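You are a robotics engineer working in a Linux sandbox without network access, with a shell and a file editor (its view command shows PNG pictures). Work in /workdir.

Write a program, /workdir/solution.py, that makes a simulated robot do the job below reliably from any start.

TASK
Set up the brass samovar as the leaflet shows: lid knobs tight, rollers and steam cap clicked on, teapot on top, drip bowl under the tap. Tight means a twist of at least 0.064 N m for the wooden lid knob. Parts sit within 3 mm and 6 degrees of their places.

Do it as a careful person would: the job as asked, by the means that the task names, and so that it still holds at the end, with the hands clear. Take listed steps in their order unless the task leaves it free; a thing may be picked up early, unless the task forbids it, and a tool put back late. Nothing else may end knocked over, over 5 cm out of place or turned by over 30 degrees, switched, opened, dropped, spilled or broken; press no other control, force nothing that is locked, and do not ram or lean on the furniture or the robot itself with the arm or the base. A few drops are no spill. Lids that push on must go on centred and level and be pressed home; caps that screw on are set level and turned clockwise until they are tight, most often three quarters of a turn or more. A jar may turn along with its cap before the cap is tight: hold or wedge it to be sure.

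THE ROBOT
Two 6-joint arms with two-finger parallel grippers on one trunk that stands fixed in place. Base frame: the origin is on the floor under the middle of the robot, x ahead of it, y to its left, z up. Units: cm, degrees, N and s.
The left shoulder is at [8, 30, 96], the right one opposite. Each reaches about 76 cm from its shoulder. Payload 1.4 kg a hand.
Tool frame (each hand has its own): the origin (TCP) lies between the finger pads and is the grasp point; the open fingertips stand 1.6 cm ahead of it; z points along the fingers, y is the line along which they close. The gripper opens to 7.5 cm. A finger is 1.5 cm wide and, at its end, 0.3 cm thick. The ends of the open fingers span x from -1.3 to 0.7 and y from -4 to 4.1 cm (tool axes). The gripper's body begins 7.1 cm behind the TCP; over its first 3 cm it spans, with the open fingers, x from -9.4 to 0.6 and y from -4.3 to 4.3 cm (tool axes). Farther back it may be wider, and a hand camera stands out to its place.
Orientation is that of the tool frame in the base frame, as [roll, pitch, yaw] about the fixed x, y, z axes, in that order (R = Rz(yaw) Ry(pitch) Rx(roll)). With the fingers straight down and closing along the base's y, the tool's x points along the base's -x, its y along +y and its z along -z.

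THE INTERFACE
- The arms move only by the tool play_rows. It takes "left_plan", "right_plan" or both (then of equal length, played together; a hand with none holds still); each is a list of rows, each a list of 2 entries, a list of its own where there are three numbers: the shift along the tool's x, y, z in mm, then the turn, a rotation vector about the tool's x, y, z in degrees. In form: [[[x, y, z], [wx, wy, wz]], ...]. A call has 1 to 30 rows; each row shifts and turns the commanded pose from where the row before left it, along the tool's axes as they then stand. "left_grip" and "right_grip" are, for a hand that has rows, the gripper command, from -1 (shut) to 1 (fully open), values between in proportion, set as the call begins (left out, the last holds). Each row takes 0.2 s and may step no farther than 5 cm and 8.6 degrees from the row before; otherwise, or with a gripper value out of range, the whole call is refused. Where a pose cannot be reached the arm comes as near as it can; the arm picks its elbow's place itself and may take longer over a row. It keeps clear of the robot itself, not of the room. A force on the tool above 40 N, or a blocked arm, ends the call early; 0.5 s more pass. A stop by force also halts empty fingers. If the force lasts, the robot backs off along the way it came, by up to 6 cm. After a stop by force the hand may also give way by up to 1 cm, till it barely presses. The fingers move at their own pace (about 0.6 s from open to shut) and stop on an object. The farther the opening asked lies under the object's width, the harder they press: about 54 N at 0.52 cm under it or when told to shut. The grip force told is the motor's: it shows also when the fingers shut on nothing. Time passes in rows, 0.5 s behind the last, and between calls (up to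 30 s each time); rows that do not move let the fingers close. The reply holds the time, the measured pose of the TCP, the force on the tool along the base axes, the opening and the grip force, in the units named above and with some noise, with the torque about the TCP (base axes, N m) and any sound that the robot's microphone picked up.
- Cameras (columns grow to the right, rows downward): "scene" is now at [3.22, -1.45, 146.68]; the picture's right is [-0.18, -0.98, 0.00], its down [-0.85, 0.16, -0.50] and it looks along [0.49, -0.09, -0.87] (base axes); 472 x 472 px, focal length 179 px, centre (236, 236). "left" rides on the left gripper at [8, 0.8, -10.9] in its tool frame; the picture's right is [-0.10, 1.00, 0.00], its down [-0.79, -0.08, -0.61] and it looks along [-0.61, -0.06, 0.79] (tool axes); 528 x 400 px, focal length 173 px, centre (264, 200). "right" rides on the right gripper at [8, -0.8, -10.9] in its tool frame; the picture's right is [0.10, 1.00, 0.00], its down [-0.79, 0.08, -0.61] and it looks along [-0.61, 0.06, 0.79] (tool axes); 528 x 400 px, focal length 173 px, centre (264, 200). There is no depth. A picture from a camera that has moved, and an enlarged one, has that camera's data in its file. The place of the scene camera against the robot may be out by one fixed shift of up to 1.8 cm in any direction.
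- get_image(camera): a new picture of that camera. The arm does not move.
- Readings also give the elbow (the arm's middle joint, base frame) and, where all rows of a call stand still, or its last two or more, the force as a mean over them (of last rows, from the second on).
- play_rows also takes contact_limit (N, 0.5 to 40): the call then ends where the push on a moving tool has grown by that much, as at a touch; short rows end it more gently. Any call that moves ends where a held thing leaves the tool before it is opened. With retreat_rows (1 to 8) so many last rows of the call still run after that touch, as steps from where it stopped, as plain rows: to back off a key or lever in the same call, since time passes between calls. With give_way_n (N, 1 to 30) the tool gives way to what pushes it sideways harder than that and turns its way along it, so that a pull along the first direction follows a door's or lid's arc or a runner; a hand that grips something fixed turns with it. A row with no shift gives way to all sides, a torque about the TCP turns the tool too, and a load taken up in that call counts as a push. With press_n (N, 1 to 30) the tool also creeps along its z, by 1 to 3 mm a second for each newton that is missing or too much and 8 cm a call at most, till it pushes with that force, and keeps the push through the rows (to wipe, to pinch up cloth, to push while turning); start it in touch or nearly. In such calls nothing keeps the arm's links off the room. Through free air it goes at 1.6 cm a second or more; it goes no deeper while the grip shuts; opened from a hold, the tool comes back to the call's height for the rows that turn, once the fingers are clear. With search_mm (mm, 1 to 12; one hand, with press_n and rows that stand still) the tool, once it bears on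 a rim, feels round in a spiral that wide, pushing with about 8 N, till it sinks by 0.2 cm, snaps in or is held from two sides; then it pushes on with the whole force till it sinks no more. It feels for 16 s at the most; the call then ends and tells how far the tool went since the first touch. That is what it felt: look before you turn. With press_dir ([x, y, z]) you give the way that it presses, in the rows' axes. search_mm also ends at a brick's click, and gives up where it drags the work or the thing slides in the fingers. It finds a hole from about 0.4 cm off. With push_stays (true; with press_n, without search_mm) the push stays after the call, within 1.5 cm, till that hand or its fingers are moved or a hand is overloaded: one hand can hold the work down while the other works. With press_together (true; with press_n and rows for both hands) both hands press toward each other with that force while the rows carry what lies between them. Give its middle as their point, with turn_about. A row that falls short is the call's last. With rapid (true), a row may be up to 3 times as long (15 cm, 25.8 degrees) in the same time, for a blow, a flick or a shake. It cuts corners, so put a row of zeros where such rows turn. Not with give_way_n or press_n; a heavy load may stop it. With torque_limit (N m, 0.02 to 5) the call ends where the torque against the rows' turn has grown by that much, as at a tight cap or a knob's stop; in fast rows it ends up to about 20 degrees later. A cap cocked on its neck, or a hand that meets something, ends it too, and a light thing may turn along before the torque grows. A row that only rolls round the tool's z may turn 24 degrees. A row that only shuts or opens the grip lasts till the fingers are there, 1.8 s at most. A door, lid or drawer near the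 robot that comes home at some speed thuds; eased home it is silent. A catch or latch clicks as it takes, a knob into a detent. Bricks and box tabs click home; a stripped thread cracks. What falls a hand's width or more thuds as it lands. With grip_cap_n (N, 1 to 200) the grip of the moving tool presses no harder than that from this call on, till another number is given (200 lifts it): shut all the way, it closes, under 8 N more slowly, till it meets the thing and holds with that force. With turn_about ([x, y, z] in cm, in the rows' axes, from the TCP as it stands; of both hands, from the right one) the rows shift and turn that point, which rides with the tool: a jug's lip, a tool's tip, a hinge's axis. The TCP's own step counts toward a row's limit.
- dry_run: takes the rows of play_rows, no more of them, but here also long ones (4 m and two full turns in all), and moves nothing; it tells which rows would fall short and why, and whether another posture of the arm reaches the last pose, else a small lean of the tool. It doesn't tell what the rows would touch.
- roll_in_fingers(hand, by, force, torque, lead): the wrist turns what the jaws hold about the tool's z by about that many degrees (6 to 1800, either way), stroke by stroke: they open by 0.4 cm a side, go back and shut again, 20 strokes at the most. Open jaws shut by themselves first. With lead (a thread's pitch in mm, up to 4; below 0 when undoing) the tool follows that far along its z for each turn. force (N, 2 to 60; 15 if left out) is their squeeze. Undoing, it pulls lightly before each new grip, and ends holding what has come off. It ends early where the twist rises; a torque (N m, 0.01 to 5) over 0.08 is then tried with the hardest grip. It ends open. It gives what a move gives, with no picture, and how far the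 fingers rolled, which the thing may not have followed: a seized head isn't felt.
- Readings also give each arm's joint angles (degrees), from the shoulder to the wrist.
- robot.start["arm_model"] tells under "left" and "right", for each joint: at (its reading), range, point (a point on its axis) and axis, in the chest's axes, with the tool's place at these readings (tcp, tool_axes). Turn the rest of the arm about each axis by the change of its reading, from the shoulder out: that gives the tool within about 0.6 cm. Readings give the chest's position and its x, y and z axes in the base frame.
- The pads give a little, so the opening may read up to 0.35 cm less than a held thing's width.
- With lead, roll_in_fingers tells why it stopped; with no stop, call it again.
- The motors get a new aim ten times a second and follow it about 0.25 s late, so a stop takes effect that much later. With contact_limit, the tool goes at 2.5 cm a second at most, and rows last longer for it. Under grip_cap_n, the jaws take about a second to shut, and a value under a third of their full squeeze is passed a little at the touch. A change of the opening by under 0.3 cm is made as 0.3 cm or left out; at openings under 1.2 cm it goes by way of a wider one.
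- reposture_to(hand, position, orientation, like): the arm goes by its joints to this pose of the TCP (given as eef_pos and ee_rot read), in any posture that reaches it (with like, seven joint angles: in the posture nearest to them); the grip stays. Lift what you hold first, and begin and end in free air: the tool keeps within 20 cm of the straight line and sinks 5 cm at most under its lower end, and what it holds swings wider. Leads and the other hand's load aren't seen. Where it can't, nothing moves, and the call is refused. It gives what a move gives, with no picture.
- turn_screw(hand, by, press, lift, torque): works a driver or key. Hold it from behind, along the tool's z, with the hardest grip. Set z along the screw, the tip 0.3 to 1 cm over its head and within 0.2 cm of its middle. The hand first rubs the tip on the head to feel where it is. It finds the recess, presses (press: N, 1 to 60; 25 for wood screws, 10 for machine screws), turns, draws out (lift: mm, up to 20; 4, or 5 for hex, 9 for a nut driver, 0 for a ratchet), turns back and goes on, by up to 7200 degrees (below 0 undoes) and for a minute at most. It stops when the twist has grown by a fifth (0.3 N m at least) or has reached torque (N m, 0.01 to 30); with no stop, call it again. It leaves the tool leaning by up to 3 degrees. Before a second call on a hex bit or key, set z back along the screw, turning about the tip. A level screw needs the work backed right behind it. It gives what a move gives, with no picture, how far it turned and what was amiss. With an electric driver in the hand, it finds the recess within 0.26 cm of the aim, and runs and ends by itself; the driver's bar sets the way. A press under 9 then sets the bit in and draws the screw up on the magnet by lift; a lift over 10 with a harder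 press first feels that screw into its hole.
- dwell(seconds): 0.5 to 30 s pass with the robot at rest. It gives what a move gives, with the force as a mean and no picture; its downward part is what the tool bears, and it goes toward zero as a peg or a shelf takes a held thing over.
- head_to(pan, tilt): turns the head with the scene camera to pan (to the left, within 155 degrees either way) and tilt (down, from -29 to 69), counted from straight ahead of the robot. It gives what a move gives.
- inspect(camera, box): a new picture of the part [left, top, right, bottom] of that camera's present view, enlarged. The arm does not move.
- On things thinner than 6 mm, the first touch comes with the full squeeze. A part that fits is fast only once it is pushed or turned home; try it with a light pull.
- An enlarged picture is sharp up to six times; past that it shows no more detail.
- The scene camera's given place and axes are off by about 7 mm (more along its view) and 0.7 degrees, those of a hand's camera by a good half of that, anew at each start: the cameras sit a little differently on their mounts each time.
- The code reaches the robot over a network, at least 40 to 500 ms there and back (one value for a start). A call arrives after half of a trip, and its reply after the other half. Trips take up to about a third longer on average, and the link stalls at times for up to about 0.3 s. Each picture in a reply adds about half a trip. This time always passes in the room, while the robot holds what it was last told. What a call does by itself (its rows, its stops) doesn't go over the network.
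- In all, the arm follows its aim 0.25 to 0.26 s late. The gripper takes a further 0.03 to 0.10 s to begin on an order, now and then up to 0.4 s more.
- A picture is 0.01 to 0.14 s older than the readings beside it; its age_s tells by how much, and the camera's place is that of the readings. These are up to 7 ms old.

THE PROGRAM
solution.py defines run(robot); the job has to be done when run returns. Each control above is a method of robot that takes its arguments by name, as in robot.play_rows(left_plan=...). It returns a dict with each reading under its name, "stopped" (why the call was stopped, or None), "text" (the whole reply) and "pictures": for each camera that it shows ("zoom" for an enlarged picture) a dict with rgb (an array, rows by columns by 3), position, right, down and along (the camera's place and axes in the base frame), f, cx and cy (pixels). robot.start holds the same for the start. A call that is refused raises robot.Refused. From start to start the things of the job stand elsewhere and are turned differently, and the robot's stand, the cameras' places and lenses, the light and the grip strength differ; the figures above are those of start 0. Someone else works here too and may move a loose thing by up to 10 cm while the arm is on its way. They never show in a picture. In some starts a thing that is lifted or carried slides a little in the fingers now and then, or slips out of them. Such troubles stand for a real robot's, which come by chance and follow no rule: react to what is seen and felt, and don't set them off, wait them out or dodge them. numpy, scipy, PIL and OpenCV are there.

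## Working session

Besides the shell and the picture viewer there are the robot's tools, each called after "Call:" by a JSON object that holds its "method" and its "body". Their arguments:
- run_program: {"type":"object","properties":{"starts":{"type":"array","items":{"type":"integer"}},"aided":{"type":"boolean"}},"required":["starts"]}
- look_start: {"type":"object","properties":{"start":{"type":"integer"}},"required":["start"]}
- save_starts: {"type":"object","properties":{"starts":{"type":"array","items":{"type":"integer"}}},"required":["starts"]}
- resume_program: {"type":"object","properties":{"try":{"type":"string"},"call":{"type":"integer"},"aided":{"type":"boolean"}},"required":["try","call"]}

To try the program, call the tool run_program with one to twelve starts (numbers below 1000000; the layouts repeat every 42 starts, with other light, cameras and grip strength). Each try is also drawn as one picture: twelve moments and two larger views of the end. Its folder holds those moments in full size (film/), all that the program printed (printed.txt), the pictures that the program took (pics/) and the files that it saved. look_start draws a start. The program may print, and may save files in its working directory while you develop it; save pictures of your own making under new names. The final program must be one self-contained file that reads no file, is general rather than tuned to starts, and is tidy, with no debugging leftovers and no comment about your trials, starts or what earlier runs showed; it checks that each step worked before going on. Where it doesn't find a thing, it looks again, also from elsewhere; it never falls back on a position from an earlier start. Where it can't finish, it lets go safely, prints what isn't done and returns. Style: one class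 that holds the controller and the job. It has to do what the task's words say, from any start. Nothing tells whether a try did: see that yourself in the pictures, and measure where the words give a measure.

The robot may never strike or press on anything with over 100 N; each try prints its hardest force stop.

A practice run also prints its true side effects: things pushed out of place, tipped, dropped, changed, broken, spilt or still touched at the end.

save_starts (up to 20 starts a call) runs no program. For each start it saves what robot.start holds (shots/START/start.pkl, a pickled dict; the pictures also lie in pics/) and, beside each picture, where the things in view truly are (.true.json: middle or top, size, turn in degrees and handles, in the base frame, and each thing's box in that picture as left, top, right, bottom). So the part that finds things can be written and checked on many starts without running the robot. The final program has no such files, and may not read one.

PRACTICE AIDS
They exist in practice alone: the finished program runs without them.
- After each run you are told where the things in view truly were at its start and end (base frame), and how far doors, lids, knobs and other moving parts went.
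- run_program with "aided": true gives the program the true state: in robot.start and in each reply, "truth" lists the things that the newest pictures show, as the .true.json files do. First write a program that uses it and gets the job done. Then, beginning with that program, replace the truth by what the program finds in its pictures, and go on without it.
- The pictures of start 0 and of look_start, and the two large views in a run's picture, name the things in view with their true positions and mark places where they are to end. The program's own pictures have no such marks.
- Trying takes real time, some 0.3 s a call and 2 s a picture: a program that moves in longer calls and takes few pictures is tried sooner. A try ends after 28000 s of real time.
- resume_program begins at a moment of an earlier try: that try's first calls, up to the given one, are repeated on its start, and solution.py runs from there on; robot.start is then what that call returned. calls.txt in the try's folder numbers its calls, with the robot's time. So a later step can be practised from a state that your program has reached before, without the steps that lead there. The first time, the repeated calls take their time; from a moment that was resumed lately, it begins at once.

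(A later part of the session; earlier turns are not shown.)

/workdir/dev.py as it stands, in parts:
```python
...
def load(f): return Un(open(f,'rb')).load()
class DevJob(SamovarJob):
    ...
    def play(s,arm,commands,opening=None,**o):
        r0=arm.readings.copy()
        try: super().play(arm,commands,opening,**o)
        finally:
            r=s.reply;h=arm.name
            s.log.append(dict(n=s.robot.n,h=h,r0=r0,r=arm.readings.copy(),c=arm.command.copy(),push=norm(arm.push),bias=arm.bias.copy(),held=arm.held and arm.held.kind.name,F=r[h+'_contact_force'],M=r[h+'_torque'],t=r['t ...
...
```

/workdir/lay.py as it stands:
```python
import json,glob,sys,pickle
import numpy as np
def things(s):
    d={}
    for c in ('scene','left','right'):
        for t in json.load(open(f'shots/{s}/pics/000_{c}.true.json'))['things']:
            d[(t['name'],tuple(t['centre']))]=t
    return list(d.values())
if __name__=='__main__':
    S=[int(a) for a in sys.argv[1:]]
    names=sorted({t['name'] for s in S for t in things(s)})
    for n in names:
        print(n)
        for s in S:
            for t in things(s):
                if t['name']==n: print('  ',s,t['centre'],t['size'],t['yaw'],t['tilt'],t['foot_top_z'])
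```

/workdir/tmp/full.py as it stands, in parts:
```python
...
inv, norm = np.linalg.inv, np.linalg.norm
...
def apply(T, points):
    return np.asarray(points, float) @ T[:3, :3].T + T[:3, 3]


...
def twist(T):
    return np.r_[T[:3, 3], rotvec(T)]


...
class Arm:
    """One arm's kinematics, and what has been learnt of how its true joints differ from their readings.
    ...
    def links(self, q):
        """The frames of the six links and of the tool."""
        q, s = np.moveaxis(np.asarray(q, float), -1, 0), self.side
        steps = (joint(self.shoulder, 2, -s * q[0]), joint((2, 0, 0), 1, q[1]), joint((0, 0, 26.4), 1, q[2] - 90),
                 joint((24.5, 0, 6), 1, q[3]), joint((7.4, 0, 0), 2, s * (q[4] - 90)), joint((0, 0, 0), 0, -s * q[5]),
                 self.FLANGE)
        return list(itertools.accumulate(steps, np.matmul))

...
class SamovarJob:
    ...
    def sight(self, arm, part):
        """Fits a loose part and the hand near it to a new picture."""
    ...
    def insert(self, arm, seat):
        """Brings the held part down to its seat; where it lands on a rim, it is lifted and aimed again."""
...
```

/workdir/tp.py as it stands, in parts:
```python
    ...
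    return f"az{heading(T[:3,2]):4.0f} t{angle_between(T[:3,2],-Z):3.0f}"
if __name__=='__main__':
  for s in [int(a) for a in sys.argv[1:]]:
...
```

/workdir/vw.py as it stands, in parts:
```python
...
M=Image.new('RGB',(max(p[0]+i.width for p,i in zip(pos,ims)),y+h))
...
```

```bash
cd /workdir; python3 - <<'E'
import pickle,numpy as np,os
np.set_printoptions(precision=1,suppress=True,linewidth=200)
for r in('029','032','034'):
    d=f'runs/{r}_start0/';print('==',r,[f for f in os.listdir(d) if not f.startswith('v0')])
    L=pickle.load(open(d+'log.pk','rb'))
    C=open(d+'calls.txt').read().splitlines()
    ks=[i for i,l in enumerate(L) if 'reposture' in C[l['n']-1]]
    for i in ks[:1]:
        for l in L[max(i-5,0):i+1]: print(l['n'],l['h'][0],'r',l['r'],'c-r',l['c']-l['r'],'F',l['F'],'M',l['M'],'w',l['w'],'t',l['t'],'p',l['push'])
E
tail -5 runs/034_start0/printed.txt | cut -c1-200; grep -n "^36[0-9]\|^37[0-9]" runs/034_start0/screw.txt | cut -c1-150; head -12 runs/032_start0/printed.txt | cut -c1-200; sed -n 1,10p runs/029_start0/printed.txt | cut -c1-200
```

```text
== 029 ['film', 'calls.txt', 'solution.py', 'log.pk', 'printed.txt', 'pics', 'film.png']
376 l r [ 22.9  55.   47.2  39.7  40.7 -46.3] c-r [-0.2  0.2  1.  -0.9 -0.2 -0. ] F [-4.6, 1.3, -0.2] M [0.0, -0.04, 0.04] w 2.75 t 700.4 p 0.7
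377 l r [33.6 34.7 86.5 -1.8 89.3 -3.5] c-r [ 0.1 -1.3  0.6 -0.7  0.6  0.6] F [2.0, -1.0, 0.1] M [0.03, 0.0, -0.04] w 2.75 t 703.5 p 0.0
378 l r [ 44.7  51.9  52.8  33.6 138.9  37.4] c-r [ 0.2  1.4 -1.7  1.7  0.9  1.2] F [-0.2, 1.5, -0.8] M [-0.02, 0.04, -0.05] w 2.75 t 706.6 p 0.0
379 l r [ 44.9  52.2  52.3  34.8 139.5  37.7] c-r [ 0.1  1.1 -1.2  0.5  0.3  0.9] F [-2.9, 3.1, 0.6] M [-0.02, -0.01, 0.0] w 2.06 t 709.2 p 0.0
380 l r [ 41.1  40.1  76.7   9.3 121.2  17.5] c-r [-0.2 -1.5  0.9 -0.6 -0.4 -0.3] F [2.5, -3.0, -0.1] M [0.01, -0.02, 0.03] w 2.06 t 711.1 p 0.7
382 l r [ 41.3  40.1  76.8   9.8 120.8  17.8] c-r [-0.   0.  -0.   0.   0.1  0. ] F [-0.3, 0.7, 0.3] M [-0.04, -0.04, 0.03] w 1.95 t 712.9 p 0.0
== 032 ['film', 'calls.txt', 'solution.py', 'screw.txt', 'log.pk', 'printed.txt', 'pics', 'film.png']
341 l r [ 42.7  41.8  72.8  12.9 126.8  22.3] c-r [ 0.1  0.  -0.5  0.4  0.1  0.1] F [0.1, -0.2, -0.4] M [-0.05, -0.03, 0.02] w 2.1 t 620.1 p 0.0
342 l r [ 24.6  45.3  66.3  19.7  49.1 -33.3] c-r [-0.2  1.5 -1.2  1.4 -0.5 -0.7] F [-4.5, 1.5, 0.1] M [0.0, -0.04, 0.04] w 2.1 t 624.2 p 0.5
343 l r [ 24.7  45.2  66.3  19.9  49.2 -33.3] c-r [-0.1 -0.  -0.1 -0.3 -0.   0.1] F [1.8, -0.9, 1.1] M [-0.01, 0.03, 0.0] w 3.19 t 625.5 p 0.0
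347 l r [ 42.8  42.3  71.3  14.4 127.1  22.9] c-r [ 0.2  1.2 -0.8  0.3  0.3  0.2] F [-2.8, 3.0, -0.6] M [-0.04, -0.01, -0.04] w 3.17 t 631.5 p 0.0
348 l r [ 42.8  42.2  71.5  14.2 127.2  22.9] c-r [ 0.1 -0.  -0.3  0.1 -0.1  0.1] F [0.8, -0.5, -0.2] M [0.03, 0.0, 0.01] w 2.08 t 633.6 p 0.0
350 l r [ 24.3  45.3  66.2  19.8  49.9 -33.1] c-r [ 0.  -0.   0.  -0.1  0.   0. ] F [0.1, 0.1, -0.3] M [-0.02, 0.01, -0.03] w 2.06 t 638.9 p 0.0
== 034 ['film', 'calls.txt', 'solution.py', 'v1495_trouble.jpg', 'v1203_trouble.jpg', 'screw.txt', 'v1565_trouble.jpg', 'v1059_trouble.jpg', 'log.pk', 'v1423_trouble.jpg', 'printed.txt', 'v1132_trouble.jpg', 'v1348_trouble.jpg', 'ck_0734.pk', 'pics', 'v1277_trouble.jpg', 'film.png']
364 l r [ 42.7  43.2  70.4  14.  127.1  22.1] c-r [ 0.2  1.  -0.8  0.6  0.2  0.7] F [-2.9, 3.2, -0.8] M [-0.03, 0.0, -0.01] w 3.15 t 678.3 p 0.0
365 l r [ 42.7  43.1  70.5  13.9 127.4  22.1] c-r [ 0.1  0.  -0.5  0.  -0.2  0.1] F [-1.5, 1.3, -0.2] M [-0.02, 0.0, 0.02] w 2.04 t 680.4 p 0.0
366 l r [ 24.7  46.9  63.1  21.6  49.2 -33.6] c-r [-0.3  1.1 -0.4  0.5 -0.5 -0.3] F [-3.8, 1.6, 0.2] M [-0.02, -0.02, 0.06] w 2.04 t 684.5 p 0.5
367 l r [ 24.9  46.8  63.   21.6  49.3 -33.6] c-r [-0.1  0.1 -0.2 -0.   0.   0.1] F [2.0, -0.1, 0.1] M [0.02, 0.02, 0.01] w 3.15 t 685.9 p 0.0
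368 l r [ 42.7  43.3  70.3  13.8 127.3  22.3] c-r [ 0.1  1.  -0.7  0.8  0.   0.5] F [-4.7, 4.9, -1.3] M [-0.01, -0.04, -0.06] w 3.15 t 690.0 p 0.0
370 l r [ 42.7  43.1  70.2  14.1 127.5  22.4] c-r [ 0.  -0.  -0.  -0.   0.  -0.1] F [0.0, -0.3, -0.5] M [-0.01, -0.03, 0.06] w 2.06 t 692.9 p 0.0
    
  File "/workdir/tmp/full.py", line 1969, in attempt
    raise Failed(trouble)
dv.Failed: the ring lid does not turn to its place

30:360 w3.17 [ 0.15 -0.09  2.07] az  -0 Mz -0.07 T450 true [ 0.3  4.5 19. ] y114 t0 er[56.4 -8. ]
31:361 w2.06 [0.3  0.04 2.25] az   0 Mz 0.0 T450 true [ 0.3  4.5 19. ] y113 t0 er[56.4 -8. ]
32:362 w2.06 [ 0.02 -0.1   2.13] az -75 Mz 0.03 T450 true [ 0.1  4.5 19. ] y37 t0 err[56.4 -8. ]
33:363 w3.15 [-0.09 -0.31  2.23] az -75 Mz -0.03 T525 true [ 0.1  4.5 19. ] y37 t0 err[56.4 -8. ]
34:364 w3.15 [ 0.   -0.04  1.93] az   0 Mz -0.01 T525 true [ 0.2  4.5 19. ] y36 t0 err[56.4 -8. ]
35:365 w2.04 [0.02 0.07 1.98] az   1 Mz 0.02 T525 true [ 0.2  4.5 19. ] y36 t0 err[56.4 -8. ]
36:366 w2.04 [0.04 0.03 1.85] az -75 Mz 0.06 T525 true [ 0.2  4.5 19. ] y-38 t0 er[56.4 -8. ]
37:367 w3.15 [ 0.01 -0.14  2.04] az -75 Mz 0.01 T600 true [ 0.2  4.5 19. ] y-38 t0 er[56.4 -8. ]
38:368 w3.15 [ 0.06 -0.13  2.02] az   0 Mz -0.06 T600 true [ 0.3  4.5 19. ] y-38 t0 er[56.4 -8. ]
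  272 pick lid knob left tilt 45 grip 2.15 1.1
  290 watch [0.65, 0.64] [ 0.24 -0.31  2.21] d 0.42 rot [4.7 0. ] true [ 0.1  4.5 21.1] y-169 t4 err [ 0.  -0.1  0. ]
  290 present tilt 49 in hand [-0.15 -0.    0.22]
  308 enter 1.0 True [-0.02 -0.05  0.12] F [-1.7, 2.2, 3.6] rot [1.1 0. ] bias [ 0.  -0.1 -0.  -0.1  0.   0. ]
  319 sits True [0.46, 0.6, 0.68] [-0.05 -0.    0.26] [0.4 0. ] true [-0.1  4.6 19.1] y-169 t0 err [-0.   0.   0.1]
  323 lid turn 0.4 true [-0.1  0.  17.8] y-89 t0 err [0. 0. 0.]
  350 screw turned 225 true [ 0.8  4.5 19.1] y-111 t0 err [-0.9  0.1  0.1]
  File "/workdir/tmp/full.py", line 1095, in drive
    self.play(arm, commands + commands[-1:], opening, **options)
    
  File "/workdir/dev.py", line 32, in play
    try: super().play(arm,commands,opening,**o)
  272 pick lid knob left tilt 45 grip 2.15 1.1
  289 watch [0.63, 0.58] [ 0.25 -0.23  2.08] d 0.36 rot [3.9 0. ] true [ 0.2  4.5 20.9] y90 t4 err [-0.   0.   0.1]
  289 present tilt 49 in hand [ 0.   -0.    0.25]
  304 enter 1.0 True [ 0.12 -0.13  0.12] F [-3.3, 1.9, 2.3] rot [0.5 0. ] bias [ 0.  -0.2 -0.   0.1  0.  -0.1]
  308 watch [0.54, 0.58] [-0.01 -0.02  0.27] d 0.21 rot [0.6 0. ] true [ 0.   4.6 19.1] y88 t0 err [-0.  -0.1  0.1]
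  315 sits True [0.45, 0.61, 0.66] [0.   0.04 0.28] [0.5 0. ] true [ 0.   4.6 19.1] y88 t0 err [-0.  -0.   0.1]
  319 lid turn 0.0 true [ 0.   0.  17.8] y-90 t0 err [-0.  -0.1  0. ]
  382 screw left 21 pitch 60 steps 26 free drag [-0.35 -0.05  0.19] z [-1.06  0.28] Mz 0.04 last [[-0.16, 0.03], [-0.05, 0.0], [-0.18, 0.03]]
  File "/workdir/tmp/full.py", line 1095, in drive
    self.play(arm, commands + commands[-1:], opening)
```

```bash
cd /workdir; cat vw.py; ls runs/036_start0/v0[01]* | xargs -n1 basename | tr '\n' ' '; grep recovered runs/036_start0/log.txt | head -3 | cut -c1-260; sed -n '87,94p;111,147p' runs/036_start0/calls.txt | awk '{printf "%s:%s ",$1,$4}'; python3 - <<'E'
from PIL import Image
import glob
fs=['runs/036_start0/pics/092_zoom.png','runs/036_start0/pics/091_zoom.png']+sorted(glob.glob('runs/036_start0/v014*sight.jpg'))
import os
fs=[f for f in fs if os.path.exists(f)]+sorted(glob.glob('runs/036_start0/pics/0[89]?_zoom.png'))[2:6]+sorted(glob.glob('runs/036_start0/pics/14[0-9]_zoom.png'))
print(fs)
W=400;M=Image.new('RGB',(W*4,300*((len(fs)+3)//4)))
for k,f in enumerate(fs): M.paste(Image.open(f).resize((W,300)),(W*(k%4),300*(k//4)))
M.save('tmp/a.png')
E
```

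```text
"""vw.py RUN patterns... : stack saved views into tmp/a.png"""
import sys,glob,os,numpy as np
from PIL import Image
fs=[f for p in sys.argv[2:] for f in sorted(glob.glob(f'/workdir/runs/{sys.argv[1]}/*{p}*.jpg'))]
ims=[Image.open(f) for f in fs];W=1900;x=y=h=0;pos=[]
for i in ims:
    if x+i.width>W:x=0;y+=h;h=0
    pos.append((x,y));x+=i.width;h=max(h,i.height)
M=Image.new('RGB',(max(p[0]+i.width for p,i in zip(pos,ims)),y+h))
for p,i in zip(pos,ims):M.paste(i,p)
if os.path.exists('/workdir/tmp/a.png'):os.remove('/workdir/tmp/a.png')
M.save('/workdir/tmp/a.png');print([os.path.basename(f) for f in fs])
v0038_sight.jpg v0040_sight.jpg v0047_hold.jpg v0050_hold.jpg v0055_watch.jpg v0059_watch.jpg v0062_watch.jpg v0067_watch.jpg v0072_watch.jpg v0085_sits.jpg v0094_trouble.jpg v0144_sight.jpg v0147_trouble.jpg   110 recovered; loose: lid(51,11,t1) teapot(46,-55,t1) crown(43,-32,t0) bowl(54,-39,t0) lid(38,-22,t18) cap(54,-31,t1) key(64,23,t1) knob(37,30,t0) knob(55,28,t179) cap(50,-25,t0)
  166 recovered; loose: lid(51,11,t0) teapot(46,-55,t1) crown(43,-32,t0) bowl(54,-39,t0) lid(38,-22,t18) cap(54,-31,t1) knob(37,30,t0) cap(50,-25,t0) key(64,23,t2) knob(55,28,t0)
  271 recovered; loose: lid(51,11,t0) teapot(46,-54,t0) crown(43,-32,t0) bowl(54,-39,t0) lid(37,-22,t18) cap(54,-31,t0) knob(37,30,t1) cap(50,-25,t1) knob(56,28,t1) key(64,23,t0)
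87:play_rows 88:play_rows 89:reposture_to 90:play_rows 91:get_image 92:inspect 93:inspect 94:inspect 111:play_rows 112:get_image 113:inspect 114:inspect 115:inspect 116:inspect 117:inspect 118:inspect 119:inspect 120:inspect 121:inspect 122:play_rows 123:reposture_to 124:play_rows 125:get_image 126:inspect 127:inspect 128:inspect 129:inspect 130:inspect 131:inspect 132:inspect 133:inspect 134:inspect 135:play_rows 136:reposture_to 137:play_rows 138:play_rows 139:get_image 140:inspect 141:inspect 142:play_rows 143:get_image 144:inspect 145:play_rows 146:inspect 147:inspect ['runs/036_start0/v0144_sight.jpg', 'runs/036_start0/pics/087_zoom.png', 'runs/036_start0/pics/088_zoom.png', 'runs/036_start0/pics/140_zoom.png', 'runs/036_start0/pics/141_zoom.png', 'runs/036_start0/pics/142_zoom.png', 'runs/036_start0/pics/143_zoom.png', 'runs/036_start0/pics/149_zoom.png']
```

View /workdir/tmp/a.png

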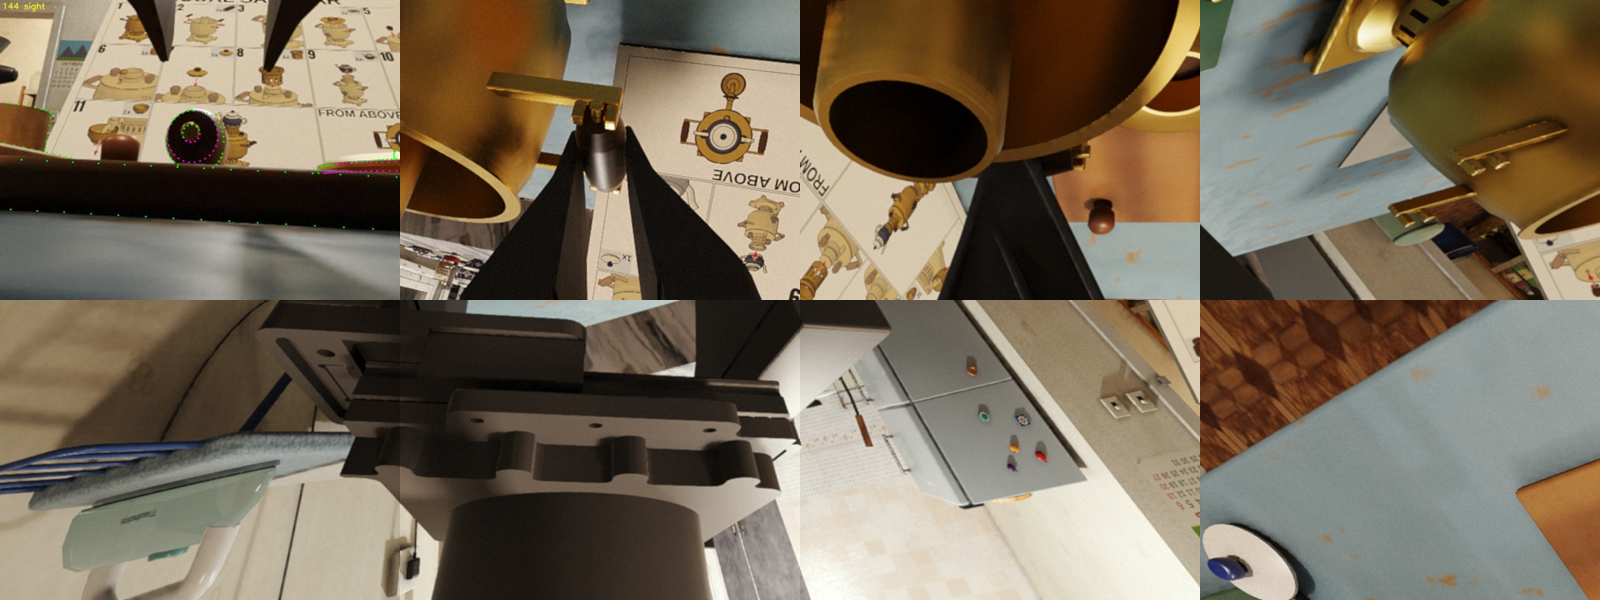

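```bash
cd /workdir; cat > pv.py <<'E'
"""pv.py RUN call call ... [-w W] [-c COLS]: pictures of these calls (or the next picture call) -> tmp/a.png"""
import sys,glob,os
from PIL import Image,ImageDraw
def picmap(run):
    C=[l.split() for l in open(f'/workdir/runs/{run}/calls.txt')]
    n=[int(c[0]) for c in C if c[3] in('inspect','get_image')]
    F=sorted(glob.glob(f'/workdir/runs/{run}/pics/*.png'),key=lambda f:int(os.path.basename(f).split('_')[0]))
    F=[f for f in F if not os.path.basename(f).startswith('000')]
    return dict(zip(n,F)),len(n),len(F)
if __name__=='__main__':
    a=sys.argv[1:];W=400;cols=4
    if '-w' in a:i=a.index('-w');W=int(a[i+1]);del a[i:i+2]
    if '-c' in a:i=a.index('-c');cols=int(a[i+1]);del a[i:i+2]
    items=[]
    for x in a:
        if '_' in x: run=x;m,n1,n2=picmap(run);n1!=n2 and print('counts',n1,n2)
        else:
            k=min(q for q in m if q>=int(x));items.append((k,m[k]))
    H=W*3//4;M=Image.new('RGB',(W*min(cols,len(items)),H*((len(items)+cols-1)//cols)))
    for j,(k,f) in enumerate(items):
        im=Image.open(f).convert('RGB');im.thumbnail((W,H)) if im.width>W or im.height>H else 0
        ImageDraw.Draw(im).text((3,3),str(k),fill=(255,255,0));M.paste(im,(W*(j%cols),H*(j//cols)))
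    M.save('/workdir/tmp/a.png')
E
ls runs/036_start0/pics | wc -l; python3 pv.py 036_start0 91 92 93 139 140 141 144 146
```

```text
1670
```

View /workdir/tmp/a.png

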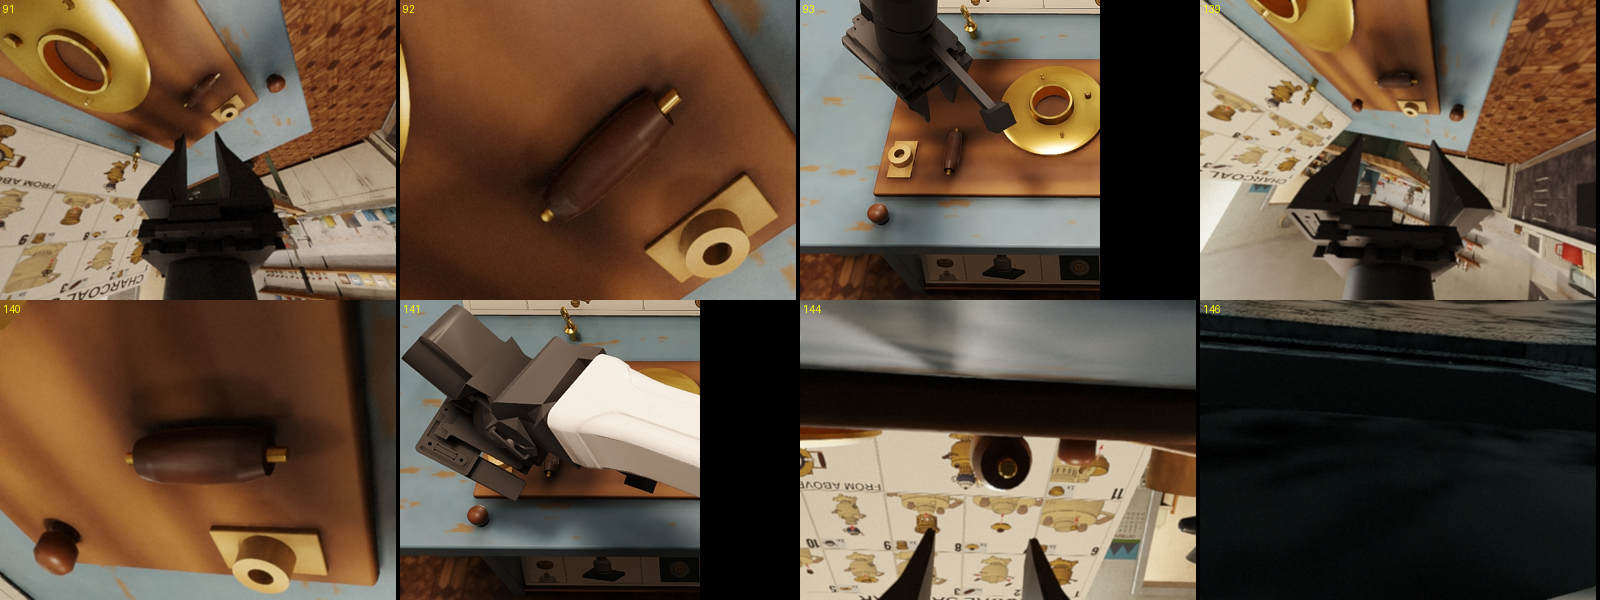

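```bash
cd /workdir; python3 - <<'E'
import pickle,numpy as np
np.set_printoptions(precision=1,suppress=True,linewidth=200)
L=pickle.load(open('runs/036_start2/log.pk','rb'))
for l in L:
    if 119<=l['n']<=134 and l['n']%2 or 295<=l['n']<=304 and l['n']%2: print(l['n'],l['h'][0],'r',l['r'],'c-r',l['c']-l['r'],'F',l['F'],'w',l['w'],'p',round(l['push']))
E
python3 pv.py 036_start2 120 121 213 214 292 293 036_start3 748 750 756 757 770 814 -c 4 -w 460
```

```text
119 r r [ 20.2  21.  129.7 -42.1 112.9   8.3] c-r [ 0.1  0.6 -0.  -0.  -0.   0. ] F [-2.3, -0.8, 0.6] w 1.6 p 0
121 r r [ 20.2  21.2 129.9 -42.8 112.7   8.1] c-r [ 0.3 -0.1  0.2  0.5  0.1  0.2] F [0.0, 0.5, 0.5] w 1.6 p 0
125 r r [ 20.5  21.3 129.9 -42.7 112.3   8.1] c-r [ 0.7  1.5  1.4  6.  -2.1  0.4] F [1.4, -1.3, 4.2] w 1.6 p 6
127 r r [ 20.6  21.4 130.  -42.4 111.9   8.2] c-r [ 1.   2.9  2.3 10.  -3.8  0.5] F [0.0, -1.9, 8.6] w 1.6 p 10
131 r r [ 20.2  21.2 129.9 -44.5 113.3   7.9] c-r [ 0.2 -0.   0.  -0.   0.1 -0. ] F [-0.2, 0.1, 0.2] w 1.6 p 0
133 r r [ 20.1  21.3 129.9 -44.5 113.3   7.9] c-r [ 0.   0.6 -0.1  0.2  0.  -0. ] F [-2.1, -1.4, 1.2] w 1.6 p 0
295 r r [14.5 36.3 76.6 36.3 97.3 10.4] c-r [ 0.3  1.   0.9  1.2 -1.   0.3] F [0.9, -0.4, 1.0] w 1.6 p 4
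297 r r [14.6 36.4 76.7 36.2 97.1 10.4] c-r [ 0.8  2.3  1.8  2.8 -2.6  0.6] F [0.1, -2.1, 6.9] w 1.6 p 8
299 r r [14.7 36.5 76.8 36.2 97.  10.5] c-r [ 1.2  3.6  2.7  4.2 -4.   0.8] F [2.7, -3.3, 11.8] w 1.6 p 12
301 r r [14.7 36.5 77.  36.1 96.9 10.5] c-r [ 1.6  5.   3.3  5.8 -5.3  1.2] F [-0.1, -4.3, 15.1] w 1.6 p 16
303 r r [14.8 36.5 77.3 36.  96.8 10.5] c-r [ 2.1  6.3  4.2  7.1 -6.6  1.5] F [0.6, -6.8, 17.7] w 1.6 p 20
```

View /workdir/tmp/a.png

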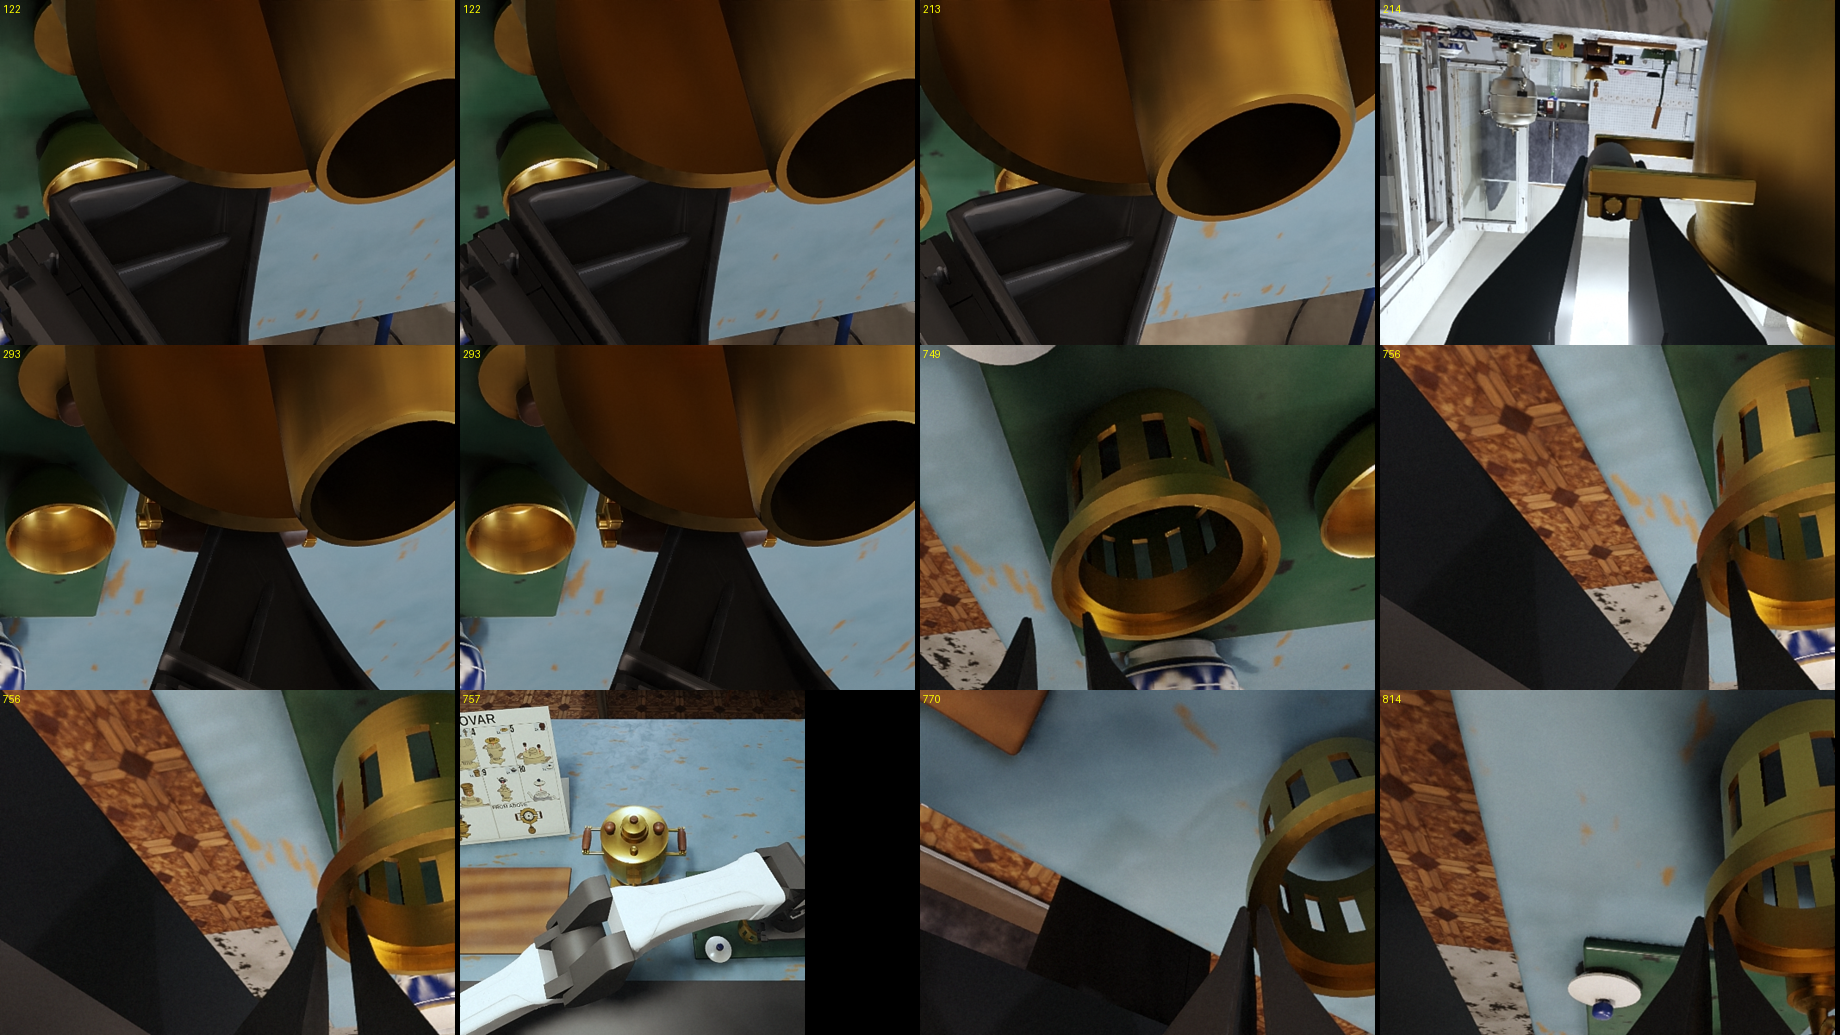

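```bash
cd /workdir; sed -n '127,130p' runs/036_start2/calls.txt; python3 - <<'E'
import pickle,numpy as np
from dv import *
np.set_printoptions(precision=2,suppress=True,linewidth=200)
L=pickle.load(open('runs/036_start2/log.pk','rb'))
A=Arm('right')
for l in L:
    if 127<=l['n']<=130: print(l['n'],l['h'][0],'r',l['r'],'c',l['c'],'F',l['F'],'p',round(l['push']),A.links(l['c'])[6][:3,3],A.links(l['r'])[6][:3,3])
L=pickle.load(open('runs/036_start0/log.pk','rb'));A=Arm('left')
for l in L:
    if 900<=l['n']<=926 and l['h']=='left': print(l['n'],'tip',apply(A.links(l['r'])[6],Z*2),'cmd',apply(A.links(l['c'])[6],Z*2),'dr',l['r']-l['r0'],'F',l['F'])
E
awk '$1>=895 && $1<=935' runs/036_start0/log.txt | cut -c1-190;  awk '$1>=954 && $1<=976' runs/036_start0/log.txt | cut -c1-190
```

```text
127 203.9 s play_rows
128 205.6 s play_rows
129 207.8 s play_rows
130 208.6 s reposture_to
127 r r [ 20.55  21.41 129.99 -42.4  111.93   8.21] c [ 21.59  24.29 132.33 -32.44 108.17   8.74] F [0.0, -1.9, 8.6] p 10 [ 49.53 -17.67  83.21] [ 53.88 -18.06  90.32]
128 r r [ 20.6   21.49 130.01 -42.2  111.8    8.29] c [ 21.85  24.94 132.8  -30.19 107.31   8.98] F [0.0, -3.2, 11.0] p 12 [ 48.38 -17.64  81.78] [ 53.81 -18.    90.16]
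130 r r [ 20.38  21.18 129.89 -44.51 113.38   7.89] c [ 20.38  21.21 129.87 -44.4  113.1    7.92] F [-2.1, -0.5, 0.3] p 0 [ 54.36 -18.4   91.31] [ 54.37 -18.48  91.37]
902 tip [56.93 -4.5  94.65] cmd [57.01 -4.45 94.69] dr [-0.09  0.18 -0.69  0.52  0.23  0.64] F [0.8, -0.6, -0.8]
903 tip [56.93 -4.53 94.71] cmd [56.91 -4.63 94.91] dr [-0.04 -0.02 -0.02 -0.03 -0.22 -0.05] F [-1.2, 0.8, -1.1]
904 tip [56.78 -4.35 94.56] cmd [56.76 -4.39 94.75] dr [-0.08  0.   -0.    0.6  -0.01 -0.01] F [-1.9, 0.4, -1.3]
905 tip [56.9  -4.49 94.85] cmd [57.   -4.64 95.01] dr [-0.07  0.01 -0.31 -0.21 -0.56 -0.51] F [-2.7, 1.5, -1.4]
906 tip [56.86 -4.56 94.89] cmd [56.9  -4.63 95.12] dr [-0.01  0.02 -0.07  0.03 -0.32 -0.32] F [-2.3, 1.0, -0.9]
909 tip [56.99 -4.53 95.23] cmd [57.16 -4.24 95.02] dr [ 0.21 -0.02 -0.71  0.39  1.18  0.89] F [3.4, -1.6, -0.1]
910 tip [56.96 -4.23 95.49] cmd [56.97 -4.09 95.17] dr [-0.02  0.09 -1.1   1.4   0.89  0.82] F [-1.6, 1.8, -0.7]
911 tip [56.98 -4.3  95.97] cmd [56.97 -4.35 95.75] dr [ 0.05 -0.   -0.91  0.6  -0.07 -0.29] F [-1.0, 1.0, -0.2]
914 tip [57.01 -4.46 96.39] cmd [56.89 -4.61 96.3 ] dr [-0.   -0.02 -0.62  0.27 -0.71 -1.53] F [0.4, 0.0, 0.2]
915 tip [56.77 -4.39 96.46] cmd [56.66 -4.53 96.47] dr [-0.05  0.03 -0.47  1.04 -0.51 -0.79] F [-2.8, 1.0, -1.0]
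916 tip [56.91 -4.53 97.03] cmd [56.86 -4.75 96.91] dr [-0.04  0.11 -1.1   0.29 -0.3   0.06] F [0.8, -0.3, -0.3]
917 tip [56.77 -4.55 97.4 ] cmd [56.63 -4.63 97.16] dr [-0.03 -0.   -0.81  0.89 -0.48 -0.57] F [-2.3, 1.8, -1.4]
918 tip [56.88 -4.51 97.66] cmd [56.92 -4.52 97.63] dr [-0.04  0.06 -0.6   0.32  0.08 -0.4 ] F [0.3, -0.8, 0.2]
919 tip [56.79 -4.66 97.99] cmd [56.73 -4.77 97.95] dr [ 0.02  0.05 -0.68  0.4  -0.48  0.  ] F [-1.5, 1.5, -0.3]
920 tip [56.77 -4.51 98.09] cmd [56.72 -4.49 98.04] dr [-0.07  0.04 -0.45  0.67  0.01 -0.68] F [1.1, -0.6, -0.1]
921 tip [57.05 -4.72 93.76] cmd [56.75 -4.46 91.77] dr [ 0.01  4.63 -0.48 -0.6  -0.1   0.08] F [-3.2, 1.8, 0.7]
922 tip [57.47 -5.03 93.31] cmd [57.01 -4.66 91.37] dr [-0.03  1.01 -0.49 -1.1  -0.29 -0.02] F [0.8, -0.8, 1.5]
923 tip [57.84 -5.33 92.92] cmd [57.42 -4.96 90.91] dr [ 0.04  1.1  -0.89 -0.68 -0.12  0.04] F [2.1, -0.3, 5.2]
924 tip [57.47 -5.08 93.04] cmd [56.22 -4.09 92.07] dr [ 0.16 -5.99 12.01 -8.49  1.18  2.58] F [5.3, -3.8, 2.3]
925 tip [57.5  -5.08 93.14] cmd [57.4  -4.96 92.85] dr [-0.04  0.11 -0.41  0.28 -0.08 -0.01] F [-1.9, 1.6, -1.1]
  898 watch [0.64, 0.64] [ 0.26 -0.48  2.01] d 0.38 rot [3.1 0. ] true [ 0.2  4.1 20.9] y157 t3 err [-0.  0.  0.]
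  898 present tilt 48 in hand [-0.04  0.01  0.25]
  908 watch [0.6, 0.63] [-0.08 -0.29  1.9 ] d 0.25 rot [0.9 0. ] true [-0.2  4.3 20.8] y157 t1 err [ 0.1 -0.   0. ]
  913 watch [0.63, 0.68] [0.19 0.12 3.  ] d 0.22 rot [0.6 0. ] true [ 0.1  4.7 21.9] y159 t1 err [-0.1 -0.   0. ]
  923 enter 1.0 True [ 1.12 -0.83 -0.03] F [2.1, -0.3, 5.2] rot [0.4 0. ] bias [-0.  -0.2  0.1 -0.3  0.   0. ]
  934 sits False [0.5, 0.67, 0.6] [ 0.86 -0.81  0.01] [0.3 0. ] true [ 0.7  3.9 18.9] y156 t0 err [-0.  -0.1  0. ]
  954 recovered; loose: teapot(46,-55,t1) crown(43,-33,t0) lid(38,-22,t19) knob(57,-7,t1) cap(50,-25,t2) bowl(54,-39,t4) cap(54,-31,t1) knob(56,28,t1)
  954 pick lid knob left tilt 60 grip 2.15 1.1
  958 sight 0.49 moved [-0.02  0.25  0.06] 0 err [-0.1  0.2  0.1]
  976 recovered; loose: teapot(46,-55,t1) crown(43,-33,t0) lid(38,-22,t19) knob(57,-7,t14) cap(50,-25,t2) bowl(54,-39,t4) cap(54,-31,t1) knob(56,28,t1)
  976 pick lid knob left tilt 54 grip 2.15 1.1
```

```bash
cd /workdir; python3 - <<'E'
import pickle,numpy as np
np.set_printoptions(precision=1,suppress=True,linewidth=200)
L=pickle.load(open('runs/036_start0/log.pk','rb'))
for l in L:
    if l['n'] in(891,899,902,905,910,915,920,921,923,924,925,1030,1035,1040) and l['h']=='left': print(l['n'],'r',l['r'],'c-r',l['c']-l['r'],'raw-r',l['raw']-l['r'],'bias',l['bias'])
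# J3 creep when not commanded, against J3
import collections
B=collections.defaultdict(list)
for s in(0,2,3,5):
  for l in pickle.load(open(f'runs/036_start{s}/log.pk','rb')):
    dc=l['c']-l['r0']-l['bias']
    if l['push']==0 and abs(dc[2])<.02 and abs(dc[3:]).max()>.3 and abs(dc).max()<4: B[int(l['r'][2]//10*10)].append(np.r_[l['r'][1:3]-l['r0'][1:3],l['bias'][2]])
for k in sorted(B): print(k,len(B[k]),np.mean(B[k],0).round(2).tolist(),np.std(B[k],0).round(2).tolist())
E
python3 lay.py 0 1 2 3 4 5 6 7 8 9 10 11 12 13 14 15 16 17 18 19 | cut -c1-200 | head -24
```

```text
899 r [ 30.   49.3  47.8  40.6  70.3 -25.7] c-r [ 0.2  1.1 -1.   0.8  0.7 -0.5] raw-r [-0. -0. -0. -0.  0. -0.] bias [-0.  -0.3  0.4 -0.7 -0.   0.1]
902 r [ 30.   49.5  47.1  41.1  70.5 -25. ] c-r [ 0.1 -0.4  0.8 -0.8  0.6  0.6] raw-r [ 0. -0. -0. -0. -0.  0.] bias [-0.  -0.2  0.1 -0.3  0.   0. ]
905 r [ 29.8  49.5  46.8  41.5  69.7 -25.6] c-r [ 0.  -0.2  0.4 -0.7 -0.2 -0.5] raw-r [ 0.  0.  0.  0. -0. -0.] bias [-0.  -0.2  0.1 -0.3  0.   0. ]
910 r [ 30.   49.6  44.9  43.3  71.5 -24.2] c-r [-0.  -0.3  1.2 -0.8  0.4  0.4] raw-r [ 0.  0. -0. -0.  0. -0.] bias [-0.  -0.2  0.1 -0.3  0.   0. ]
915 r [ 30.   49.6  42.9  45.2  70.2 -26.8] c-r [ 0.  -0.3  0.6 -0.4 -0.5 -0.2] raw-r [-0.1  0.  -0.  -0.   0.  -0. ] bias [-0.  -0.2  0.1 -0.3  0.   0. ]
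920 r [ 29.8  49.9  39.3  47.8  69.  -28.4] c-r [ 0.  -0.3  0.6 -0.2  0.  -0.5] raw-r [ 0.  0.  0.  0. -0. -0.] bias [-0.  -0.2  0.1 -0.3  0.   0. ]
921 r [ 29.8  54.5  38.8  47.2  68.9 -28.3] c-r [-0.   1.5  0.6  0.3  0.1 -0. ] raw-r [-0.  0.  0.  0. -0.  0.] bias [-0.  -0.2  0.1 -0.3  0.   0. ]
923 r [ 29.8  56.6  37.4  45.4  68.5 -28.3] c-r [-0.1  1.2  1.   0.4  0.1  0. ] raw-r [-0.  0. -0. -0. -0. -0.] bias [-0.  -0.2  0.1 -0.3  0.   0. ]
924 r [ 30.   50.6  49.4  36.9  69.7 -25.7] c-r [ 0.1 -1.4  2.7  1.9  1.1  0.5] raw-r [ 0. -0. -0. -0.  0.  0.] bias [-0.  -0.2  0.1 -0.3  0.   0. ]
925 r [ 29.9  50.7  49.   37.2  69.6 -25.7] c-r [ 0.  -0.1  0.7 -0.2  0.2  0.1] raw-r [-0. -0. -0.  0. -0.  0.] bias [-0.  -0.2  0.1 -0.3  0.   0. ]
1030 r [ 21.4  50.7  60.   22.3  31.5 -43.8] c-r [-0.1 -0.1 -0.5  0.7 -0.1 -0.6] raw-r [-0.  0.  0.  0. -0. -0.] bias [-0.  -0.1 -0.  -0.1 -0.1 -0.1]
1040 r [ 21.4  51.   60.5  21.2  31.9 -42.3] c-r [-0.   1.7 -0.  -0.  -0.1 -0.2] raw-r [ 0. -0. -0. -0.  0. -0.] bias [-0.  -0.1 -0.  -0.1 -0.1 -0.1]
30 14 [0.06, -0.1, -0.33] [0.11, 0.43, 0.42]
40 35 [0.05, -0.29, 0.12] [0.16, 0.45, 0.34]
50 67 [0.04, -0.02, 0.06] [0.12, 0.34, 0.31]
60 48 [-0.0, 0.11, 0.06] [0.04, 0.17, 0.15]
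70 15 [-0.0, -0.01, -0.05] [0.02, 0.03, 0.12]
80 5 [-0.02, -0.03, 0.32] [0.05, 0.05, 0.23]
90 14 [-0.01, 0.0, -0.1] [0.02, 0.02, 0.1]
100 2 [0.06, 0.01, 0.11] [0.24, 0.01, 0.0]
120 15 [0.0, -0.01, -0.01] [0.03, 0.04, 0.06]
130 4 [-0.0, -0.0, -0.04] [0.01, 0.0, 0.0]
brass charcoal samovar
   0 [53.0, -8.0, 84.3] [20.2, 20.1, 20.6] -90.0 0 [74.0, 94.6]
   1 [51.8, -13.5, 84.3] [20.2, 20.1, 20.6] -85.0 0 [74.0, 94.6]
   2 [52.3, -9.5, 84.3] [20.2, 20.1, 20.6] -93.0 0 [74.0, 94.6]
   3 [38.4, 0.5, 84.3] [20.2, 20.1, 20.6] -91.0 0 [74.0, 94.6]
   4 [41.2, -12.3, 84.3] [20.2, 20.1, 20.6] -91.0 0 [74.0, 94.6]
   5 [51.0, -7.4, 84.3] [20.2, 20.1, 20.6] -87.0 0 [74.0, 94.6]
   6 [48.0, -8.0, 84.3] [20.2, 20.1, 20.6] -90.0 0 [74.0, 94.6]
   7 [38.3, -13.5, 84.3] [20.2, 20.1, 20.6] -86.0 0 [74.0, 94.6]
   8 [48.5, -3.2, 84.3] [20.2, 20.1, 20.6] -90.0 0 [74.0, 94.6]
   9 [42.5, -14.2, 84.3] [20.2, 20.1, 20.6] -89.0 0 [74.0, 94.6]
   10 [54.8, -8.5, 84.3] [20.2, 20.1, 20.6] -92.0 0 [74.0, 94.6]
   11 [59.3, -2.9, 84.3] [20.2, 20.1, 20.6] -87.0 0 [74.0, 94.6]
   12 [52.9, -7.6, 84.3] [20.2, 20.1, 20.6] -88.0 0 [74.0, 94.6]
   13 [54.2, -8.0, 84.3] [20.2, 20.1, 20.6] -92.0 0 [74.0, 94.6]
   14 [47.6, -13.1, 84.3] [20.2, 20.1, 20.6] -98.0 0 [74.0, 94.6]
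   15 [58.4, -3.5, 84.3] [20.2, 20.1, 20.6] -91.0 0 [74.0, 94.6]
   16 [38.7, -7.9, 84.3] [20.2, 20.1, 20.6] -89.0 0 [74.0, 94.6]
   17 [48.1, -9.0, 84.3] [20.2, 20.1, 20.6] -93.0 0 [74.0, 94.6]
   18 [49.9, -2.9, 84.3] [20.2, 20.1, 20.6] -89.0 0 [74.0, 94.6]
   19 [53.5, 1.1, 84.3] [20.2, 20.1, 20.6] -91.0 0 [74.0, 94.6]
brass crown
   0 [42.7, -30.0, 78.0] [7.4, 7.2, 6.0] 178.0 0 [75.0, 81.0]
   1 [43.5, -38.9, 78.0] [7.4, 7.2, 6.0] 180.0 0 [75.0, 81.0]
```

```bash
cd /workdir; cat > solution.py <<'E'
import sys;sys.path.insert(0,'/workdir')
from dev import *
def run(robot):
    J=DevJob(robot);L={l['n']:l for l in pickle.load(open('/workdir/runs/036_start2/log.pk','rb'))};a=J.arms[1]
    a.command=L[128]['c'];d=L[128]['c']-L[127]['c'];a.push=40*Z
    J.resync=lambda a:0
    try:
        for k in range(9):
            J.play(a,[a.command+d*.5,a.command+d,a.command+d]);print(k,a.command-a.readings,J.reply['right_contact_force'],J.reply['text'][:200] if k==0 else '')
    except Failed as e: print(e,J.reply['text'][:900])
E
```

```text
(no output)
```

Call:
{"method": "resume_program", "body": {"try": "036_start2", "call": 128}}

```text
start 2: the program ran to its end; ended at 207 s after 1 calls; force stops 0; side effects: samovar grip1 is still touched; picture: runs/037_start2/film.png
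truly, at the start (base frame, cm): brass charcoal samovar middle [52.3, -9.5, 84.3], turned -93.0 degrees; brass ring lid middle [49.5, 12.5, 76.2], turned 22.0 degrees; brass tap key middle [45.8, 33.5, 77.0], turned -101.0 degrees; flue cap middle [54.3, -28.9, 76.2], turned 180.0 degrees; brass crown middle [44.4, -31.8, 78.0], turned -64.0 degrees; little blue teapot middle [48.9, -51.2, 78.2], turned 120.0 degrees; little teapot lid middle [36.7, -16.8, 75.4], turned -33.0 degrees; brass drip bowl middle [54.3, -36.7, 76.5], turned 180.0 degrees; wooden lid knob middle [36.1, 29.0, 75.2], turned 108.0 degrees; wooden handle roller middle [42.8, 23.7, 75.8], turned 92.0 degrees; wooden lid knob middle [56.5, 32.3, 76.2], turned 90.0 degrees; wooden handle roller middle [52.6, 24.0, 75.8], turned 92.0 degrees; small steam cap middle [48.9, -22.3, 75.7], turned -1.0 degrees; striped cutting board middle [47.8, 18.6, 75.3], turned 2.0 degrees; dark green enamel board middle [48.5, -35.5, 74.5], turned 180.0 degrees
truly, at the end (base frame, cm): brass charcoal samovar middle [52.4, -9.6, 84.3], turned -91.0 degrees; brass ring lid middle [49.5, 12.5, 76.2], turned 22.0 degrees; brass tap key middle [45.8, 33.5, 77.0], turned -101.0 degrees; flue cap middle [54.3, -28.9, 76.2], turned 180.0 degrees; brass crown middle [44.4, -31.8, 78.0], turned -64.0 degrees; little blue teapot middle [48.9, -51.2, 78.2], turned 120.0 degrees; little teapot lid middle [36.7, -16.8, 75.4], turned -33.0 degrees; brass drip bowl middle [54.3, -36.7, 76.5], turned 180.0 degrees; wooden lid knob middle [36.1, 29.0, 75.2], turned 108.0 degrees; wooden handle roller middle [55.6, -19.1, 89.6], turned 87.0 degrees; wooden lid knob middle [56.5, 32.3, 76.2], turned 90.0 degrees; wooden handle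 roller middle [56.0, -0.3, 89.0], turned 89.0 degrees; small steam cap middle [48.9, -22.3, 75.7], turned -1.0 degrees; dark green enamel board middle [48.5, -35.5, 74.5], turned 180.0 degrees; striped cutting board middle [47.8, 18.6, 75.3], turned 2.0 degrees
the right arm was stopped: stopped in row 3 (right hand): the arm was blocked; the commanded pose is now the measured one time_s: 207.3
left_eef_pos: [49.27, -5.91, 104.59]
left_ee_rot: [163.9, 54.3, 95.5]
left_contact_force: [0.3, -0.3, -0.2]
left_torque: [-0.01, 0.01, -0.04]
left_grip_width: 3.16
left_finger_force: 0.0
left_joint angles: [34.6, 29.3, 0.0, 67.5, 31.2, 65.3, -29.4]
left_elbow: [18.3, 21.49, 119.0]
right_eef_pos: [54.36, -18.4, 91.27]
right_ee_rot: [175.8, 74.5, 172.0]
right_contact_force: [-0.9, -1.5, 2.7]
right_torque: [-0.09, -0.21, -0.02]
right_grip_width: 1.6
right_finger_force: 59.4
right_joint angles: [20.4, 21.2, 0.0, 129.8, -44.1, 113.1, 7.9]
right_elbow: [16.79, -26.02, 120.59]
right joints allow a turn about the tool's z of: [110.0, -120.0]
chest position: [-0.01, 0.01, 95.99]
chest axes: [[1.0, 0.0, 0.0], [0.0, 1.0, 0.0], [0.0, 0.0, 1.0]]
head pan, tilt: [0.1, 57.8]
stops so far: 1
stopped in row 3 (right hand): the arm was blocked; the commanded pose is now the measured one
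```

```bash
cd /workdir; python3 - <<'E'
from dv import *
R=[]
for f in glob.glob('runs/*/log.pk'):
    try:L=pickle.load(open(f,'rb'))
    except: continue
    for l in L:
        if isinstance(l,dict) and 'c' in l and 'push' in l and l['push']>9:
            A=Arm(l['h']);d=twist(inv(A.links(l['r'])[6])@A.links(l['c'])[6])
            R.append((norm(d[3:]),norm(d[:3]),abs(l['c']-l['r']).max(),l['push'],f[5:15],l['n'],l['F']))
for k in(0,1,2):
    for r in sorted(R,key=lambda r:-r[k])[:3]:print(np.round(r[:4],1),*r[4:])
    print()
E
grep -l "press_n" runs/01[5-7]*/solution.py | head
```

```text
[24.5 13.7 10.7 22. ] 012_start0 80 [1.4, -0.6, 22.4]
[20.8 11.8  9.5 18. ] 017_start0 70 [-1.8, 1.0, 16.4]
[20.4 11.6  8.8 18. ] 012_start0 79 [-0.1, 0.4, 16.4]

[24.5 13.7 10.7 22. ] 012_start0 80 [1.4, -0.6, 22.4]
[20.8 11.8  9.5 18. ] 017_start0 70 [-1.8, 1.0, 16.4]
[20.4 11.6  8.8 18. ] 012_start0 79 [-0.1, 0.4, 16.4]

[19.6 10.4 12.8 12. ] 036_start2 167 [-0.1, -3.4, 10.6]
[18.9 10.  12.  12. ] 036_start2 128 [0.0, -3.2, 11.0]
[16.5  8.8 10.7 10. ] 036_start2 218 [0.6, -2.3, 8.1]
```

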